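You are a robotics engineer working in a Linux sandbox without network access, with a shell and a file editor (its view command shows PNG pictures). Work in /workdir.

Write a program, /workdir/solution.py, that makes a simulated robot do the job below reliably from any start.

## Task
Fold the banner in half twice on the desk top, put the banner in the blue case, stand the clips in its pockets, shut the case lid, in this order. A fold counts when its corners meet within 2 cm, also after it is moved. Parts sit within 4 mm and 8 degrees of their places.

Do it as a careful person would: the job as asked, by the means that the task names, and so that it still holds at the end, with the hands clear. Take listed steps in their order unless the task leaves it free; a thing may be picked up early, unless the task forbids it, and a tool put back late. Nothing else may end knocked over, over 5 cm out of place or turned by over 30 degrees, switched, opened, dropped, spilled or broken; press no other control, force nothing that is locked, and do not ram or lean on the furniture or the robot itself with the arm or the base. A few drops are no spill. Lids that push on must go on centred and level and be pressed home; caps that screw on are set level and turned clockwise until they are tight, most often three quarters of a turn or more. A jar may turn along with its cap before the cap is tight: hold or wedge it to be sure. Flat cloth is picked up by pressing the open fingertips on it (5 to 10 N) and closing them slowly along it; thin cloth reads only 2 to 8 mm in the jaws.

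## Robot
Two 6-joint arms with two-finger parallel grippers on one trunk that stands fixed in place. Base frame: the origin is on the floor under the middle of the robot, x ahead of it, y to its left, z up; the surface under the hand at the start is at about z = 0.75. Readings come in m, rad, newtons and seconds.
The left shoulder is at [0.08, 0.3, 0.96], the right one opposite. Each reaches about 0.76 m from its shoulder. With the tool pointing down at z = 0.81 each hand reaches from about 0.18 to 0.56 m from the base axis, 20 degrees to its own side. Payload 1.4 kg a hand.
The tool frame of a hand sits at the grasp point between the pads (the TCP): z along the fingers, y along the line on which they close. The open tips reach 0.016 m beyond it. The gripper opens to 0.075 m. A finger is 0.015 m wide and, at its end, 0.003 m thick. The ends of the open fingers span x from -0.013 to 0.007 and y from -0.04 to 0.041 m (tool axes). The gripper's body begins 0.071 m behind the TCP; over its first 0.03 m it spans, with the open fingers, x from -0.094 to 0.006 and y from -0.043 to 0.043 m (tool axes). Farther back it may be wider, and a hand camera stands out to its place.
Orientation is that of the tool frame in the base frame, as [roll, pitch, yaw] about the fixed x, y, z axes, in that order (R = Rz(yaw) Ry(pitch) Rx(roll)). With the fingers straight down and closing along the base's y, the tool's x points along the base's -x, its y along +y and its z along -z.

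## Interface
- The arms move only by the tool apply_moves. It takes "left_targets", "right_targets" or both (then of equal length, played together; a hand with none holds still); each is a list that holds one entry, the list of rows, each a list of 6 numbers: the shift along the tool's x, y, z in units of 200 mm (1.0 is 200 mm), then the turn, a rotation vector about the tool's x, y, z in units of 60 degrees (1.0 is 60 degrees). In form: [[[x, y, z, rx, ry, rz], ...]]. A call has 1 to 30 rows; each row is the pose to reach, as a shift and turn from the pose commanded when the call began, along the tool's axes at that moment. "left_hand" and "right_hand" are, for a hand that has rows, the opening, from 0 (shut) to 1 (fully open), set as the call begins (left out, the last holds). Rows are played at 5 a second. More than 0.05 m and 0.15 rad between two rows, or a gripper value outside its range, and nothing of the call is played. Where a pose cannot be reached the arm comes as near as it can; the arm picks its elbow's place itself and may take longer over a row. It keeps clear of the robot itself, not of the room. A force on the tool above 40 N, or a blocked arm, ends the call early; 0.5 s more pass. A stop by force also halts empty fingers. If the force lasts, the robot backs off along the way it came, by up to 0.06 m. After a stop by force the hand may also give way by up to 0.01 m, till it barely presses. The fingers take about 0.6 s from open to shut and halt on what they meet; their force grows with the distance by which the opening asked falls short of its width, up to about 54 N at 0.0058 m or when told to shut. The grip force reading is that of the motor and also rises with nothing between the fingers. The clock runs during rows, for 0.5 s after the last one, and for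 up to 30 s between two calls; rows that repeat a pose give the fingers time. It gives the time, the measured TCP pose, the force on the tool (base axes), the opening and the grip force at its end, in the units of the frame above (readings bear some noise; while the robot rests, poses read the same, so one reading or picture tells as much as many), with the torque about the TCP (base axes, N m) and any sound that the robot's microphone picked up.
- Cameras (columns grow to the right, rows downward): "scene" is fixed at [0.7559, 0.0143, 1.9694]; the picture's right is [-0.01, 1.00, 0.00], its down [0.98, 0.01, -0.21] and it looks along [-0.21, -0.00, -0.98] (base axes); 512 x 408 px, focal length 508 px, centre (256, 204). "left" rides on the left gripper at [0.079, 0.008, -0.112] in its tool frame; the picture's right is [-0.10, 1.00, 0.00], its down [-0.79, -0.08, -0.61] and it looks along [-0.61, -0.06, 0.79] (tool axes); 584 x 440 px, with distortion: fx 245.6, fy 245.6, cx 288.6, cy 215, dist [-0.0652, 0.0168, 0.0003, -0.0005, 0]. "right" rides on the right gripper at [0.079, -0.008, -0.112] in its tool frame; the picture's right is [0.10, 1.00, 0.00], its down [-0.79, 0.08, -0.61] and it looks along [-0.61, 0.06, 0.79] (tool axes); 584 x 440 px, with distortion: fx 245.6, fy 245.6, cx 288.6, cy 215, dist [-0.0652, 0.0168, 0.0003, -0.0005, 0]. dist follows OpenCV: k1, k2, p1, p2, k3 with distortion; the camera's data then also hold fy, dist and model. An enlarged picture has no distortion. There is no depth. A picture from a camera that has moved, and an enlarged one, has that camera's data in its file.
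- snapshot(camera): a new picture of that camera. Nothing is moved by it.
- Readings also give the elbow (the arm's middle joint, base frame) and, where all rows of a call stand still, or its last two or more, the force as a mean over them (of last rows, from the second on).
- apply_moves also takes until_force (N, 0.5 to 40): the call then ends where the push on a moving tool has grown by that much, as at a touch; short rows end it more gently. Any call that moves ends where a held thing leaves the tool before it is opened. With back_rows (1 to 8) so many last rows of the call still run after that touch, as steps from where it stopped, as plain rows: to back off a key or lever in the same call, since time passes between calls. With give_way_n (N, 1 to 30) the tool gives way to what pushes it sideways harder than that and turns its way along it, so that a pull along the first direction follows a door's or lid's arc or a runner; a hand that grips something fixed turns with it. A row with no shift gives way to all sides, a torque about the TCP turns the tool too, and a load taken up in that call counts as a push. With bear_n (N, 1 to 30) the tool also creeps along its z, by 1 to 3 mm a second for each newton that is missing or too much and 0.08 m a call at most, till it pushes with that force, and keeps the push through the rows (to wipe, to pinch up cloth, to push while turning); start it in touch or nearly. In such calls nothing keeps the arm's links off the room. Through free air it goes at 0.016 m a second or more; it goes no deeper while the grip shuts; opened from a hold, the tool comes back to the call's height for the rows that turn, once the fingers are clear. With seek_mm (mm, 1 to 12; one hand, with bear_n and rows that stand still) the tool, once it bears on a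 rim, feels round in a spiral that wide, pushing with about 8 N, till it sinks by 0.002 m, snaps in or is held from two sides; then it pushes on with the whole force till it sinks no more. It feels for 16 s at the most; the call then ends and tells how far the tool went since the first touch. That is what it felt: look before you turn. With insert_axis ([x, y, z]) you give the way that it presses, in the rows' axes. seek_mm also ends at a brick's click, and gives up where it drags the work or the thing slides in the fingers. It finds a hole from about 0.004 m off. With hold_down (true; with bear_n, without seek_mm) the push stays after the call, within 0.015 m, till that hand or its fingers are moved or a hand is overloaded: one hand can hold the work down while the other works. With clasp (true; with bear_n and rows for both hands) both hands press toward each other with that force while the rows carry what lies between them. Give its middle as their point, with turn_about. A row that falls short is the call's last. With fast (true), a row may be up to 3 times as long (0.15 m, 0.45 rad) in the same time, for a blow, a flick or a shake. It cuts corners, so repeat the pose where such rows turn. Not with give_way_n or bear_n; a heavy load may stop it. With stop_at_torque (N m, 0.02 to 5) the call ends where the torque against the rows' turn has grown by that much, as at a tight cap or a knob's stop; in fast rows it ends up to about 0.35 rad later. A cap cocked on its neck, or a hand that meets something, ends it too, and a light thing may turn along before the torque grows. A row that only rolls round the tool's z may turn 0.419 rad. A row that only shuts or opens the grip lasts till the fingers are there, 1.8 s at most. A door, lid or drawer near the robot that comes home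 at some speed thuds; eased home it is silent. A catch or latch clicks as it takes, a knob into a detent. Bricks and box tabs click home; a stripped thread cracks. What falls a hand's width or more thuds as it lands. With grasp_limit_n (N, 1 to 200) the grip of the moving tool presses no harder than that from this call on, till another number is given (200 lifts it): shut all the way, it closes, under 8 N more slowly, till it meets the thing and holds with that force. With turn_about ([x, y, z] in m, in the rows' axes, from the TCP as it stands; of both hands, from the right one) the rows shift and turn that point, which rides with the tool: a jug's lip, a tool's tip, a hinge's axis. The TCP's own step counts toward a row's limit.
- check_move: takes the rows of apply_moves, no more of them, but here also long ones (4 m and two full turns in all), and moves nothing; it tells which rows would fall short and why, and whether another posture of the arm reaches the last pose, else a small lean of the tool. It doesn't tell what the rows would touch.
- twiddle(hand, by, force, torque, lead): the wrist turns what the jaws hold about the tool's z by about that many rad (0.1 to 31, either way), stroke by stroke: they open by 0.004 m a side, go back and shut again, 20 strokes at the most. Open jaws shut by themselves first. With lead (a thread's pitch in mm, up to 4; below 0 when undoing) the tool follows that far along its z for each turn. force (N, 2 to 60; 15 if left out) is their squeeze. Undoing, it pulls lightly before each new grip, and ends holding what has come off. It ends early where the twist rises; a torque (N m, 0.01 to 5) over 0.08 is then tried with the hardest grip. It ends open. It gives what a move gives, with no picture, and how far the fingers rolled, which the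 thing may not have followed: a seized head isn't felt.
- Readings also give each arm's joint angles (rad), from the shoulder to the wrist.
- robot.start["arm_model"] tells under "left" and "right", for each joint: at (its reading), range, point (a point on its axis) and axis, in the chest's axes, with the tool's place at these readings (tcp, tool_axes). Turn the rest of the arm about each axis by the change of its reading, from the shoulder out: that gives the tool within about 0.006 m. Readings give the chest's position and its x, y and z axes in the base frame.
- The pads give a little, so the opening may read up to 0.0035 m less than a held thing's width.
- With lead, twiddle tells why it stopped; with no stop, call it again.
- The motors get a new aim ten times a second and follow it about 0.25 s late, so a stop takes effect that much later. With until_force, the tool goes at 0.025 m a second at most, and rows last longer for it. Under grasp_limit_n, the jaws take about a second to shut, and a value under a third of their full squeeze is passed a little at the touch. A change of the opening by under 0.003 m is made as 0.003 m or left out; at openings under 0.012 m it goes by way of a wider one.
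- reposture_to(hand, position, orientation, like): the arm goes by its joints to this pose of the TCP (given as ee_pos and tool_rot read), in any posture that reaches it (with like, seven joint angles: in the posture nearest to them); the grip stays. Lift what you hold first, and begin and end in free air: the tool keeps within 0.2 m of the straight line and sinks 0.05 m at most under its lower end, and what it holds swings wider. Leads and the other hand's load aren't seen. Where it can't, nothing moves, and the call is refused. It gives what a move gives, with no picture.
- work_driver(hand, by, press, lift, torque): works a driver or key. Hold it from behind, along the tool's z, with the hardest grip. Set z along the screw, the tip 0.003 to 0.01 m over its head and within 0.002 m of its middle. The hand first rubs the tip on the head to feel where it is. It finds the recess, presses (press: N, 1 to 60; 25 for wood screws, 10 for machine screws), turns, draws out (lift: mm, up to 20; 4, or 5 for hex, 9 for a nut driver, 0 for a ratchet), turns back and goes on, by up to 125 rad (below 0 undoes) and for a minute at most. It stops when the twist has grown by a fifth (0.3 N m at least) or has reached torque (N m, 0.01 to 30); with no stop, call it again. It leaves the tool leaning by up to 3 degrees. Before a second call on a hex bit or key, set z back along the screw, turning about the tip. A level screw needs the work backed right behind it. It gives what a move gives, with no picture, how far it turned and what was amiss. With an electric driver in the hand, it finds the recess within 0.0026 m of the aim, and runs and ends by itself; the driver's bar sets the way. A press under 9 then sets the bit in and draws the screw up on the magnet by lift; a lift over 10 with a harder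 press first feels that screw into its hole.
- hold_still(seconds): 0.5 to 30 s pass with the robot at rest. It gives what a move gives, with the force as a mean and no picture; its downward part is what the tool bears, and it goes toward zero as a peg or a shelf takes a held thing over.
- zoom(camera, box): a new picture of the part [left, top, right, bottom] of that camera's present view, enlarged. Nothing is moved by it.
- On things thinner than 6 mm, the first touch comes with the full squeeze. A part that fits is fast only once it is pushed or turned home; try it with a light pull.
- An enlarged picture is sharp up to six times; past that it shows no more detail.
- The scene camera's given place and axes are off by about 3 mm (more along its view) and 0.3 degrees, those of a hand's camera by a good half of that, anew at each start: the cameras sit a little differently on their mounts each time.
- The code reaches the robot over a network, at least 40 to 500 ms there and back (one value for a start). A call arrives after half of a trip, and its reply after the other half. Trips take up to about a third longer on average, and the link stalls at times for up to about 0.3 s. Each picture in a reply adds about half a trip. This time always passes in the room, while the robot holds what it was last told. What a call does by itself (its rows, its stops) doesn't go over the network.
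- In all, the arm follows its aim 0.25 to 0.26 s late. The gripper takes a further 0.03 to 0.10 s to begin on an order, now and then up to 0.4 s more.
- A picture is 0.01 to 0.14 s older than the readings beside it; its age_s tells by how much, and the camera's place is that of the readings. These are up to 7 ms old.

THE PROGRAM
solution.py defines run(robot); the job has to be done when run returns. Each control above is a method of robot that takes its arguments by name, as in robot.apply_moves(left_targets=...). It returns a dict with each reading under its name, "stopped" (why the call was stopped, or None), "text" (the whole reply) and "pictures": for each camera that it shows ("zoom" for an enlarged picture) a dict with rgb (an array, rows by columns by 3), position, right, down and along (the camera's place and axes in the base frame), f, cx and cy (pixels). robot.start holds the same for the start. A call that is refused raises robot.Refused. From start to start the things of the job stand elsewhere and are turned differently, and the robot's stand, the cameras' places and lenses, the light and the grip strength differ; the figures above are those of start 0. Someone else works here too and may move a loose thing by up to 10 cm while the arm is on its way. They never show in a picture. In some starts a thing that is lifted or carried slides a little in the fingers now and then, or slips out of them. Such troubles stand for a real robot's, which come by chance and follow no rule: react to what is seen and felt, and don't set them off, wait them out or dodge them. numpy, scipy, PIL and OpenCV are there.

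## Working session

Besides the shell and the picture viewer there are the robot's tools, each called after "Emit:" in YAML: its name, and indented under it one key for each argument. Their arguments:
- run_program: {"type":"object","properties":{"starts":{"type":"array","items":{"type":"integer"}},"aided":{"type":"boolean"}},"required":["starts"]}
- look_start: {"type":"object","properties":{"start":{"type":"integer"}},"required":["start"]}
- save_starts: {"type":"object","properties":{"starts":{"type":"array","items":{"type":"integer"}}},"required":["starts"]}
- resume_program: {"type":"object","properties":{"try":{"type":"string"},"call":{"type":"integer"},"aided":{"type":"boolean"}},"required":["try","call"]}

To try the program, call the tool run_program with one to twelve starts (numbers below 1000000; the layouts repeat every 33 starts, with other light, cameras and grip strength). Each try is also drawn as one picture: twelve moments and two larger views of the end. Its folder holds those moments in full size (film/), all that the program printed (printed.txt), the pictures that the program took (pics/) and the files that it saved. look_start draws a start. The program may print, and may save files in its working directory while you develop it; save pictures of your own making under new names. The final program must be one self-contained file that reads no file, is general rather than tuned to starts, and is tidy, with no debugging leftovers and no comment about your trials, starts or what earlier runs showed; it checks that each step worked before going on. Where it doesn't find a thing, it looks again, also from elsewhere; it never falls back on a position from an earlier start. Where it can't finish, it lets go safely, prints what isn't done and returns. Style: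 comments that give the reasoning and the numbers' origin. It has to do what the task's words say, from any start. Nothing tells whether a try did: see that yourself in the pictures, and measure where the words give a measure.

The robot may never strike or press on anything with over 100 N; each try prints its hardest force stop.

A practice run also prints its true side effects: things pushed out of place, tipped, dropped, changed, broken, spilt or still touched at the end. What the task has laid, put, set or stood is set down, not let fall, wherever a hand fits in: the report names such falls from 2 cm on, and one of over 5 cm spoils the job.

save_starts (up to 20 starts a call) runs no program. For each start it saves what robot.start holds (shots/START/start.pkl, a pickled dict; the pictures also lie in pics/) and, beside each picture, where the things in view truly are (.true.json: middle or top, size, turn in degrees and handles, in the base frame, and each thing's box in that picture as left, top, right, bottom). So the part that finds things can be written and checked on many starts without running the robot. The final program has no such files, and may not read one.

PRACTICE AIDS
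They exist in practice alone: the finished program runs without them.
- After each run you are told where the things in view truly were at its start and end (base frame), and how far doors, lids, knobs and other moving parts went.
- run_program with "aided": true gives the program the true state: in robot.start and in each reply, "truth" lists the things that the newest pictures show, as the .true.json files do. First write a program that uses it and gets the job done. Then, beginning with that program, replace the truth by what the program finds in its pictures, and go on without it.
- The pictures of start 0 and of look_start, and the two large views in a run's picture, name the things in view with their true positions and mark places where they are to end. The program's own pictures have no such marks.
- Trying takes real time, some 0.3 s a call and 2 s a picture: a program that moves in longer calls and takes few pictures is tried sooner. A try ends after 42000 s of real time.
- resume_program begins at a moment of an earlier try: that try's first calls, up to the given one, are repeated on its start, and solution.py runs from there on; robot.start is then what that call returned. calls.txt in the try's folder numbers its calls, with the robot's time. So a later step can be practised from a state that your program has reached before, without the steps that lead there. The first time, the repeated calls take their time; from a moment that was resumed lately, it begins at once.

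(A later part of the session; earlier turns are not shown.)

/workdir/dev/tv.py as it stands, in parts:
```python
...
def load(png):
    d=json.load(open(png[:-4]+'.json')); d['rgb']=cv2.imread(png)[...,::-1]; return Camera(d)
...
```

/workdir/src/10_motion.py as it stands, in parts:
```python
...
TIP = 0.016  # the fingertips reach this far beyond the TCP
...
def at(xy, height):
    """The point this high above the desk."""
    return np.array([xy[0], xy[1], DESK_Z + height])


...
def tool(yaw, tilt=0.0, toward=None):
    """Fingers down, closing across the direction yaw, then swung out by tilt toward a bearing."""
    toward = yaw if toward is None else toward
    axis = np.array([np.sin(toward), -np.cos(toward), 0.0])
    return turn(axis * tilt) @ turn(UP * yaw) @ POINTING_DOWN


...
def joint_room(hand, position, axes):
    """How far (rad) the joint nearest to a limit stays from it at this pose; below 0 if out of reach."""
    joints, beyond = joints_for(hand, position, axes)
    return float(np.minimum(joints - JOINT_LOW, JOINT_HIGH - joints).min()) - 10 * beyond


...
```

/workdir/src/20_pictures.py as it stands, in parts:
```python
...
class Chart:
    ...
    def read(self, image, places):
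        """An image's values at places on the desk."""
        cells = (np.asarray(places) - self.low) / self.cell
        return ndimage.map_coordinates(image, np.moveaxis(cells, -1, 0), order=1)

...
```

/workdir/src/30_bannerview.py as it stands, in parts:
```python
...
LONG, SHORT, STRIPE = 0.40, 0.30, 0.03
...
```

View /workdir/v/a.png

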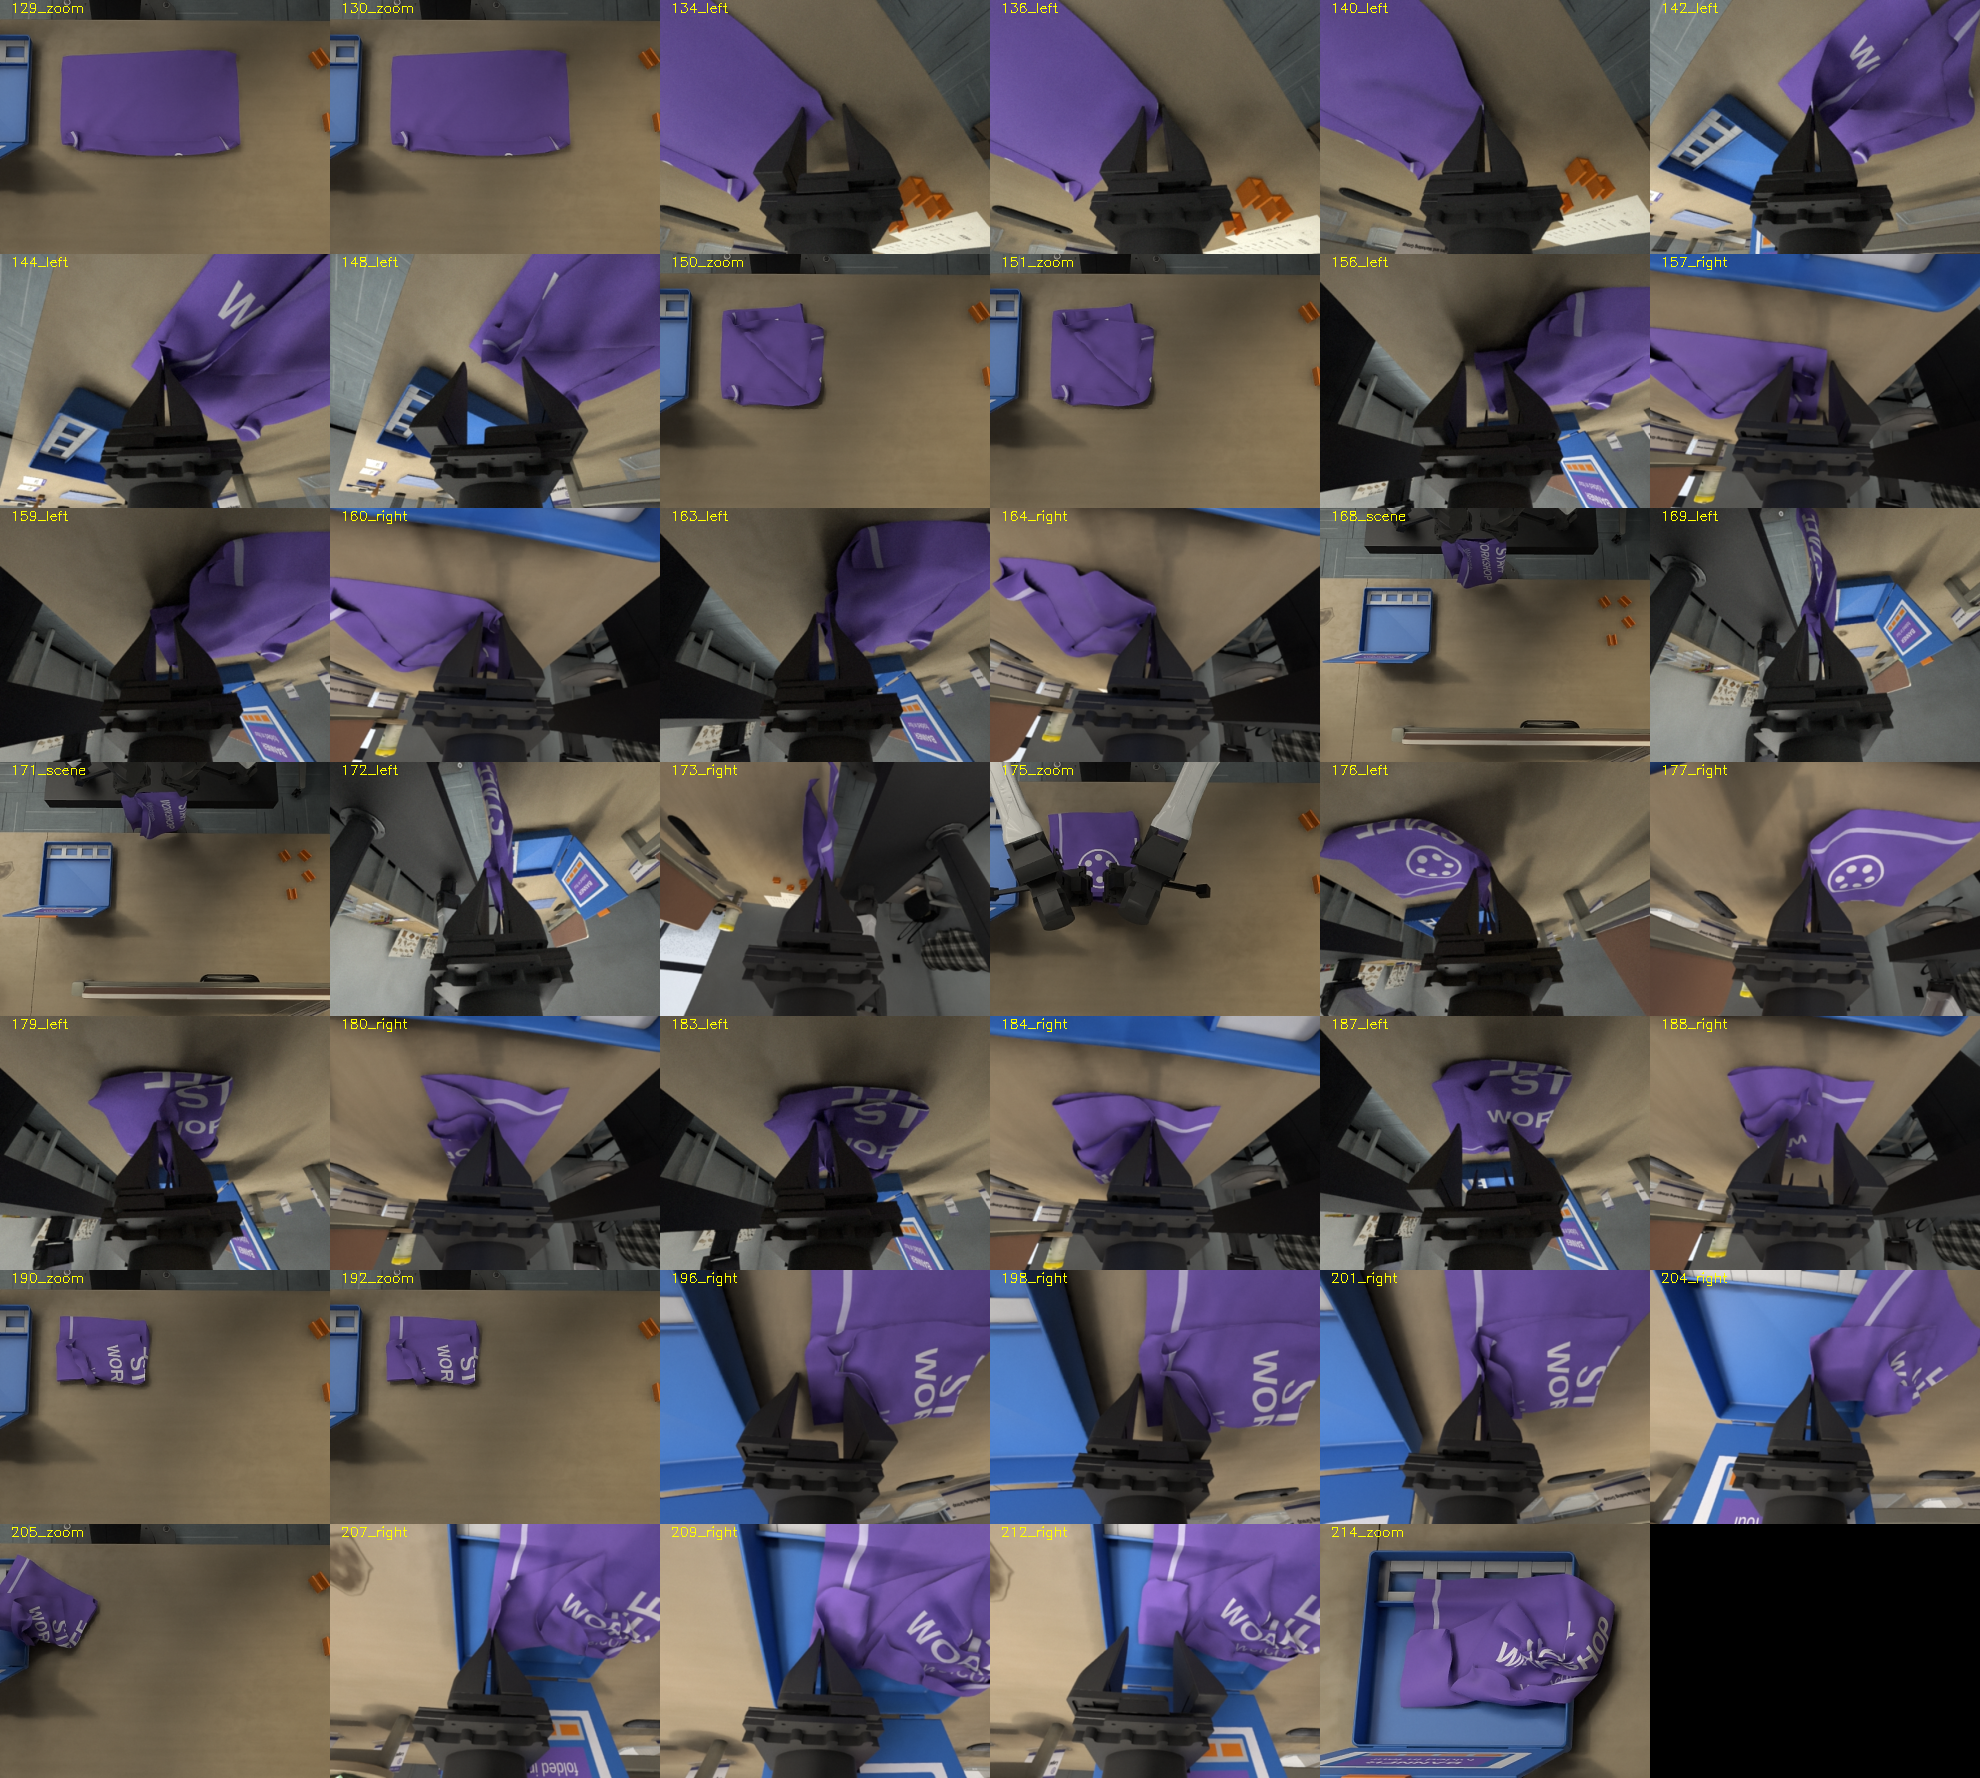

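```bash
cd /workdir
python3 - <<'P'
import json,collections
L=collections.defaultdict(list)
for n in range(33):
    T=json.load(open(f'shots/{n}/pics/000_scene.true.json'))['things']
    l=[x for x in T if x['name']=='case lid'][0]
    L[(round(l['pivot'][1],3),round(l['pivot'][0]-.131,3))].append(n)
for k in sorted(L): print(k,L[k])
P
cat > /tmp/r.py <<'P'
exec(open('/workdir/src/10_motion.py').read())
for h in (-0.015,0.05,0.15,0.3,0.42):
    row=[]
    for t in (0,0.2,0.4,0.6,0.8,1.0,1.2):
        R=tool(0,t); ok=[r for r in np.arange(0.1,0.8,0.005) if joint_room('right',at((0.06+r,-0.3),h)-TIP*R[:,2],R)>0.08]
        row.append(f'{t}:{min(ok):.2f}-{max(ok):.3f}' if ok else f'{t}:--')
    print(h,' '.join(row))
P
python3 /tmp/r.py
```

```text
(-0.515, 0.435) [16, 17]
(-0.465, 0.485) [4, 5, 29]
(-0.315, 0.435) [0, 1, 3, 7, 8, 9, 14, 18, 19, 21, 30, 31]
(-0.265, 0.385) [2, 11, 12, 23, 25, 28, 32]
(-0.265, 0.435) [6]
(-0.265, 0.485) [10]
(-0.215, 0.435) [20, 26, 27]
(-0.215, 0.485) [22]
(-0.165, 0.385) [24]
(-0.165, 0.435) [15]
(-0.115, 0.435) [13]
-0.015 0:0.10-0.490 0.2:0.13-0.540 0.4:0.19-0.590 0.6:0.24-0.640 0.8:0.28-0.685 1.0:0.34-0.720 1.2:0.45-0.750
0.05 0:0.10-0.480 0.2:0.10-0.530 0.4:0.13-0.585 0.6:0.21-0.635 0.8:0.27-0.685 1.0:0.32-0.725 1.2:0.38-0.755
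0.15 0:0.10-0.430 0.2:0.10-0.500 0.4:0.10-0.555 0.6:0.10-0.610 0.8:0.14-0.665 1.0:0.19-0.710 1.2:0.32-0.750
0.3 0:-- 0.2:-- 0.4:0.15-0.445 0.6:0.11-0.525 0.8:0.11-0.590 1.0:0.13-0.650 1.2:0.16-0.705
0.42 0:-- 0.2:-- 0.4:-- 0.6:-- 0.8:0.18-0.470 1.0:0.13-0.550 1.2:0.16-0.625
```

```bash
cd /workdir && cut -c1-150 runs/016_start17/log.txt | grep -v "cal \|ban \|corners-left" | head -50; echo; cut -c1-220 runs/016_start15/log.txt | grep -v "cal " | head -24; grep -l tab runs/013_*/log.txt | while read f; do echo $f; grep -E "tab|arc|STOP|case lid" $f | cut -c1-170 | head -9; done
```

```text
[2.0|15] case [ 0.4402 -0.5134  0.0006] 0.9 [np.float64(0.72), np.float64(0.26), np.float64(0.03), np.float64(0.0), np.float64(0.0), np.float64(0.0)]
[24.8|100] clips [(array([0.549, 0.291]), 135, np.float64(0.77)), (array([0.518, 0.183]), 72, np.float64(0.76)), (array([0.354, 0.289]), 148, np.float
[28.5|111] sight l [-14.  12.] 71 foot -10.5 1.0
[31.7|121] pick l [0.504 0.195] yaw 71 tilt 0.0 twist 0.0 off [0.1 0.  0.6]
[33.4|129] gap 0.0244
[37.6|146] put l [0.445 0.277] off [-1.9  0.4 -2.1] [0.9, 0.0, 2.0]
[42.2|158] clips [(array([0.549, 0.291]), 135, np.float64(0.77)), (array([0.449, 0.271]), -5, np.float64(0.94)), (array([0.354, 0.289]), 148, np.float
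[45.3|168] sight l [-7.  7.] 26 foot -8.2 1.0
[48.3|174] pick l [0.311 0.112] yaw 26 tilt 0.0 twist 0.0 off [-0.6 -0.  -1.1]
[50.0|179] gap 0.0244
[53.8|191] put l [0.405 0.357] off [-4.   4.2 -3.3] [-0.4, -0.2, 3.0]
[58.1|201] clips [(array([0.549, 0.291]), 135, np.float64(0.77)), (array([0.449, 0.271]), 175, np.float64(0.93)), (array([0.413, 0.357]), 9, np.float6
[58.1|201] checkpoint lane 42
[58.1|203] ROUND diagonal False
[68.3|249] pinch l [382,31] yaw -22 [0,1,-5] [1,2,-5] 0.002
[80.1|332] tail [439,-54] 401
[88.9|399] STOP apply_moves stopped in row 2 (right hand): the held thing left the tool; the commanded pose is now the measured one
[90.2|399] pinch r [441,-25] yaw -5 [0,-1,1] [1,-3,1] 0.0
[94.6|419] ROUND diagonal False
[105.2|479] pinch l [442,-17] yaw -5 [3,4,-3] [3,5,-4] 0.0018
[117.2|576] tail [369,-65] 410
[126.8|677] pinch r [362,-37] yaw 12 [-1,1,1] [0,1,1] 0.0024
[132.7|735] taut 411 428
[147.0|863] ROUND edge True
[158.4|951] pinch l [431,-40] yaw -109 [-2,2,-4] [-2,3,-4] 0.002
[158.4|951] pinch r [593,-316] yaw -70 [4,1,2] [4,-5,3] 0.0028
[163.9|1007] taut 326 351
[179.4|1166] edge [0.401 0.103] [ 0.34 -0.29] 0.397 398 -1.07
[179.4|1166] checkpoint edge 106
[189.8|1228] pinch l [417,79] yaw 33 [0,2,-4] [0,3,-4] 0.0
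[189.8|1228] pinch r [363,-272] yaw -53 [-2,1,-1] [-1,1,-1] 0.002

[1.8|13] case [ 0.4339 -0.1594  0.0023] 0.93 [np.float64(0.8), np.float64(0.27), np.float64(0.31), np.float64(0.09), np.float64(0.42), np.float64(0.14)]
[25.8|100] clips [(array([0.349, 0.505]), 120, np.float64(0.9)), (array([0.519, 0.499]), 136, np.float64(0.71)), (array([0.65 , 0.577]), 113, np.float64(0.83))]
[29.1|112] sight l [-16.   9.] 121 foot -4.4 1.0
[32.1|120] pick l [0.333 0.514] yaw 121 tilt 0.0 twist 0.0 off [-0.8 -0.5 -0.2]
[33.8|126] gap 0.0241
[38.1|147] put l [0.359 0.631] off [-1.3 -0.7 25.9] [3.5, 2.8, 14.8]
[43.3|170] clips [(array([0.65 , 0.577]), 113, np.float64(0.83))]
[43.3|170] checkpoint lane 31
[43.3|172]   ban  [[409,361,15],[458,282,2],[611,252,1],[631,302,1]] 0.26 61 [94,156,54,230]
[43.3|172] ROUND diagonal False
[53.8|246] pinch l [422,355] yaw -33 [-2,1,-6] [1,4,-7] 0.0022
[57.5|276]    single corners-left [[-3,1,-1],[-3,-5,-3],[10,-5,-29],[0,-4,-27]]
[62.2|316]    shaken corners-left [[-3,1,-2],[-2,-4,-4],[6,-7,-29],[-2,-8,-26]]
[65.6|342] tail [434,335] 266
[65.6|342]   ban  [[366,475,218],[418,464,116],[456,341,1],[437,325,2]] 0.21 231 [115,173,25,272]
[68.7|358]   ban  [[333,489,1],[457,442,6],[457,342,1],[432,325,1]] 0.28 62 [133,100,30,192]
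[68.7|358] ROUND diagonal False
[77.9|417] pinch l [488,531] yaw 107 [-1,3,-5] [-2,3,-6] 0.0021
[82.9|463]    single corners-left [[0,-4,-27],[3,-5,-10],[-2,-1,-23],[5,-2,-35]]
[87.6|502]    shaken corners-left [[-3,-6,-26],[4,-5,-10],[-2,-2,-23],[3,-11,-34]]
[91.2|532] tail [472,270] 323
[91.2|532]   ban  [[381,333,1],[415,444,88],[314,403,1],[471,280,1]] 0.21 199 [145,139,199,104]
[94.2|548]   ban  [[380,335,1],[416,459,38],[302,392,1],[478,291,1]] 0.27 67 [134,137,203,107]
[94.2|548] ROUND diagonal False
runs/013_start0/log.txt
[157.8|486] STOP apply_moves stopped in row 3 (right hand): the held thing left the tool; the commanded pose is now the measured one
[328.6|1036] tab r [ 0.631 -0.315  1.054] err [-1  2 -8] [0 1 0] F [0.2, 0.7, 6.5] gap 0.0598 
[328.6|1047] STOP apply_moves stopped in row 10 (right hand): the held thing left the tool; the commanded pose is now the measured one
[332.2|1047] arc r [ 0.507 -0.325  1.05 ] err [0 0 0] [0 0 0] F [0.4, -0.2, -0.6] gap 0.0381 stopped in row 10 (right hand): the held thing left the tool; the commanded p
[332.2|1049] [('banner case', None, None), ('case lid', 89.5, [0.566, -0.315, 0.929]), ('blue case', None, [0.435, -0.314, 0.772])]
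[336.2|1056] arc r [ 0.349 -0.316  0.968] err [0 0 2] [0 0 0] F [2.7, 1.0, 1.9] gap 0.0 
[336.2|1058] [('banner case', None, None), ('case lid', 89.5, [0.566, -0.315, 0.929]), ('blue case', None, [0.435, -0.314, 0.772])]
[340.0|1066] arc r [ 0.293 -0.316  0.819] err [-4  0 -1] [0 1 0] F [-3.6, -1.4, 1.9] gap 0.0 
[340.0|1067] [('banner case', None, None), ('case lid', 89.5, [0.566, -0.315, 0.929]), ('blue case', None, [0.435, -0.314, 0.772])]
runs/013_start14/log.txt
[167.2|512] STOP apply_moves stopped in row 1 (right hand): the force on the tool passed its limit at 41 N (the readings are from after the stop); the commanded pose is n
[171.1|531] STOP apply_moves stopped in row 1 (right hand): the force on the tool passed its limit at 41 N (the readings are from after the stop); the commanded pose is n
[213.7|684] tab r [ 0.627 -0.321  1.053] err [ 9  1 -9] [ 0 -1  0] F [-4.9, 0.8, 2.8] gap 0.0596 
[213.7|698] STOP apply_moves stopped in row 12 (right hand): the held thing left the tool; the commanded pose is now the measured one
[217.9|698] arc r [ 0.465 -0.325  1.043] err [0 0 0] [0 0 0] F [0.3, 0.8, -0.2] gap 0.0322 stopped in row 12 (right hand): the held thing left the tool; the commanded pos
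[217.9|699] [('banner case', None, None), ('case lid', 82.6, [0.55, -0.316, 0.928]), ('blue case', None, [0.436, -0.315, 0.772])]
[221.0|706] arc r [ 0.335 -0.32   0.969] err [ 0 -1  3] [0 0 0] F [4.4, 0.6, 0.9] gap 0.0 
[221.0|707] [('banner case', None, None), ('case lid', 82.6, [0.55, -0.316, 0.928]), ('blue case', None, [0.436, -0.315, 0.772])]
[224.2|714] arc r [ 0.281 -0.317  0.818] err [-2  1 -1] [0 0 0] F [-0.8, 0.4, 2.7] gap 0.0 
runs/013_start22/log.txt
[266.0|867] tab r [ 0.681 -0.214  1.058] err [ 0 -1 -3] [0 0 0] F [-9.7, -0.4, -1.2] gap 0.0601 
[269.0|878] arc r [ 0.532 -0.212  1.058] err [6 1 1] [ 0 -1  1] F [2.2, -0.1, 8.1] gap 0.0601 
[269.0|880] [('banner case', None, None), ('case lid', 74.4, [0.583, -0.215, 0.925]), ('blue case', None, [0.487, -0.215, 0.772])]
[272.3|891] arc r [ 0.383 -0.214  0.954] err [-16   0 -12] [0 4 0] F [-0.6, 0.0, 1.7] gap 0.0601 
[272.3|893] [('banner case', None, None), ('case lid', 35.0, [0.509, -0.215, 0.873]), ('blue case', None, [0.487, -0.215, 0.772])]
[275.6|904] arc r [ 0.334 -0.215  0.811] err [-14   0  -8] [0 3 0] F [-4.4, 0.3, 6.7] gap 0.0601 
[275.6|906] [('banner case', None, None), ('case lid', 1.7, [0.484, -0.215, 0.801]), ('blue case', None, [0.487, -0.215, 0.772])]
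runs/013_start24/log.txt
[31.5|80] tab r [ 0.593 -0.162  1.062] err [ 2 -1  0] [1 0 0] F [4.0, 0.6, 1.8] gap 0.0599 
[34.5|93] arc r [ 0.438 -0.16   1.058] err [4 1 1] [ 0 -1  0] F [5.3, 2.9, 2.6] gap 0.06 
[34.5|94] [('banner case', None, None), ('case lid', 70.6, [0.473, -0.165, 0.922]), ('blue case', None, [0.385, -0.165, 0.772])]
[34.5|103] STOP apply_moves stopped in row 9 (right hand): the held thing left the tool; the commanded pose is now the measured one
[38.0|103] arc r [ 0.334 -0.163  0.996] err [0 0 0] [0 0 0] F [0.3, -0.1, 1.2] gap 0.0374 stopped in row 9 (right hand): the held thing left the tool; the commanded pose 
[38.0|105] [('banner case', None, None), ('case lid', 2.6, [0.383, -0.165, 0.803]), ('blue case', None, [0.385, -0.165, 0.772])]
[41.3|111] arc r [ 0.254 -0.163  0.82 ] err [-2 -1  0] [-1  0  0] F [-1.0, 0.2, 2.3] gap 0.0 
[41.3|113] [('banner case', None, None), ('case lid', -0.0, [0.383, -0.165, 0.797]), ('blue case', None, [0.385, -0.165, 0.772])]
[51.8|144] STOP apply_moves stopped in row 2 (right hand): the force on the tool passed its limit at 44 N (the readings are from after the stop); the commanded pose is no
runs/013_start4/log.txt
[30.4|76] tab r [ 0.681 -0.462  1.06 ] err [ 1  1 -1] [0 0 0] F [-5.2, 1.3, 0.5] gap 0.0599 
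[33.4|87] arc r [ 0.526 -0.464  1.056] err [ 1 -1 -1] [0 0 0] F [6.8, -2.2, 4.4] gap 0.0599 
[33.4|88] [('banner case', None, None), ('case lid', 71.0, [0.574, -0.465, 0.922]), ('blue case', None, [0.485, -0.465, 0.772])]
[36.5|98] arc r [ 0.4   -0.464  0.968] err [ 1 -1  2] [-1  0  0] F [4.7, -0.6, 0.9] gap 0.0599 
[36.5|99] [('banner case', None, None), ('case lid', 38.0, [0.512, -0.465, 0.879]), ('blue case', None, [0.485, -0.465, 0.772])]
[39.6|109] arc r [ 0.344 -0.464  0.817] err [-3  0 -2] [0 1 0] F [-6.6, 2.6, 0.3] gap 0.0599 
[39.6|110] [('banner case', None, None), ('case lid', 2.9, [0.483, -0.465, 0.804]), ('blue case', None, [0.485, -0.465, 0.772])]
[50.5|139] [{'name': 'case lid', 'centre': [0.483, -0.465, 0.797], 'handles': [[0.347, -0.465, 0.797]], 'moves': 'turns', 'axis': [0.0, 1.0, 0.0], 'pivot': [0.616, -0.465
```

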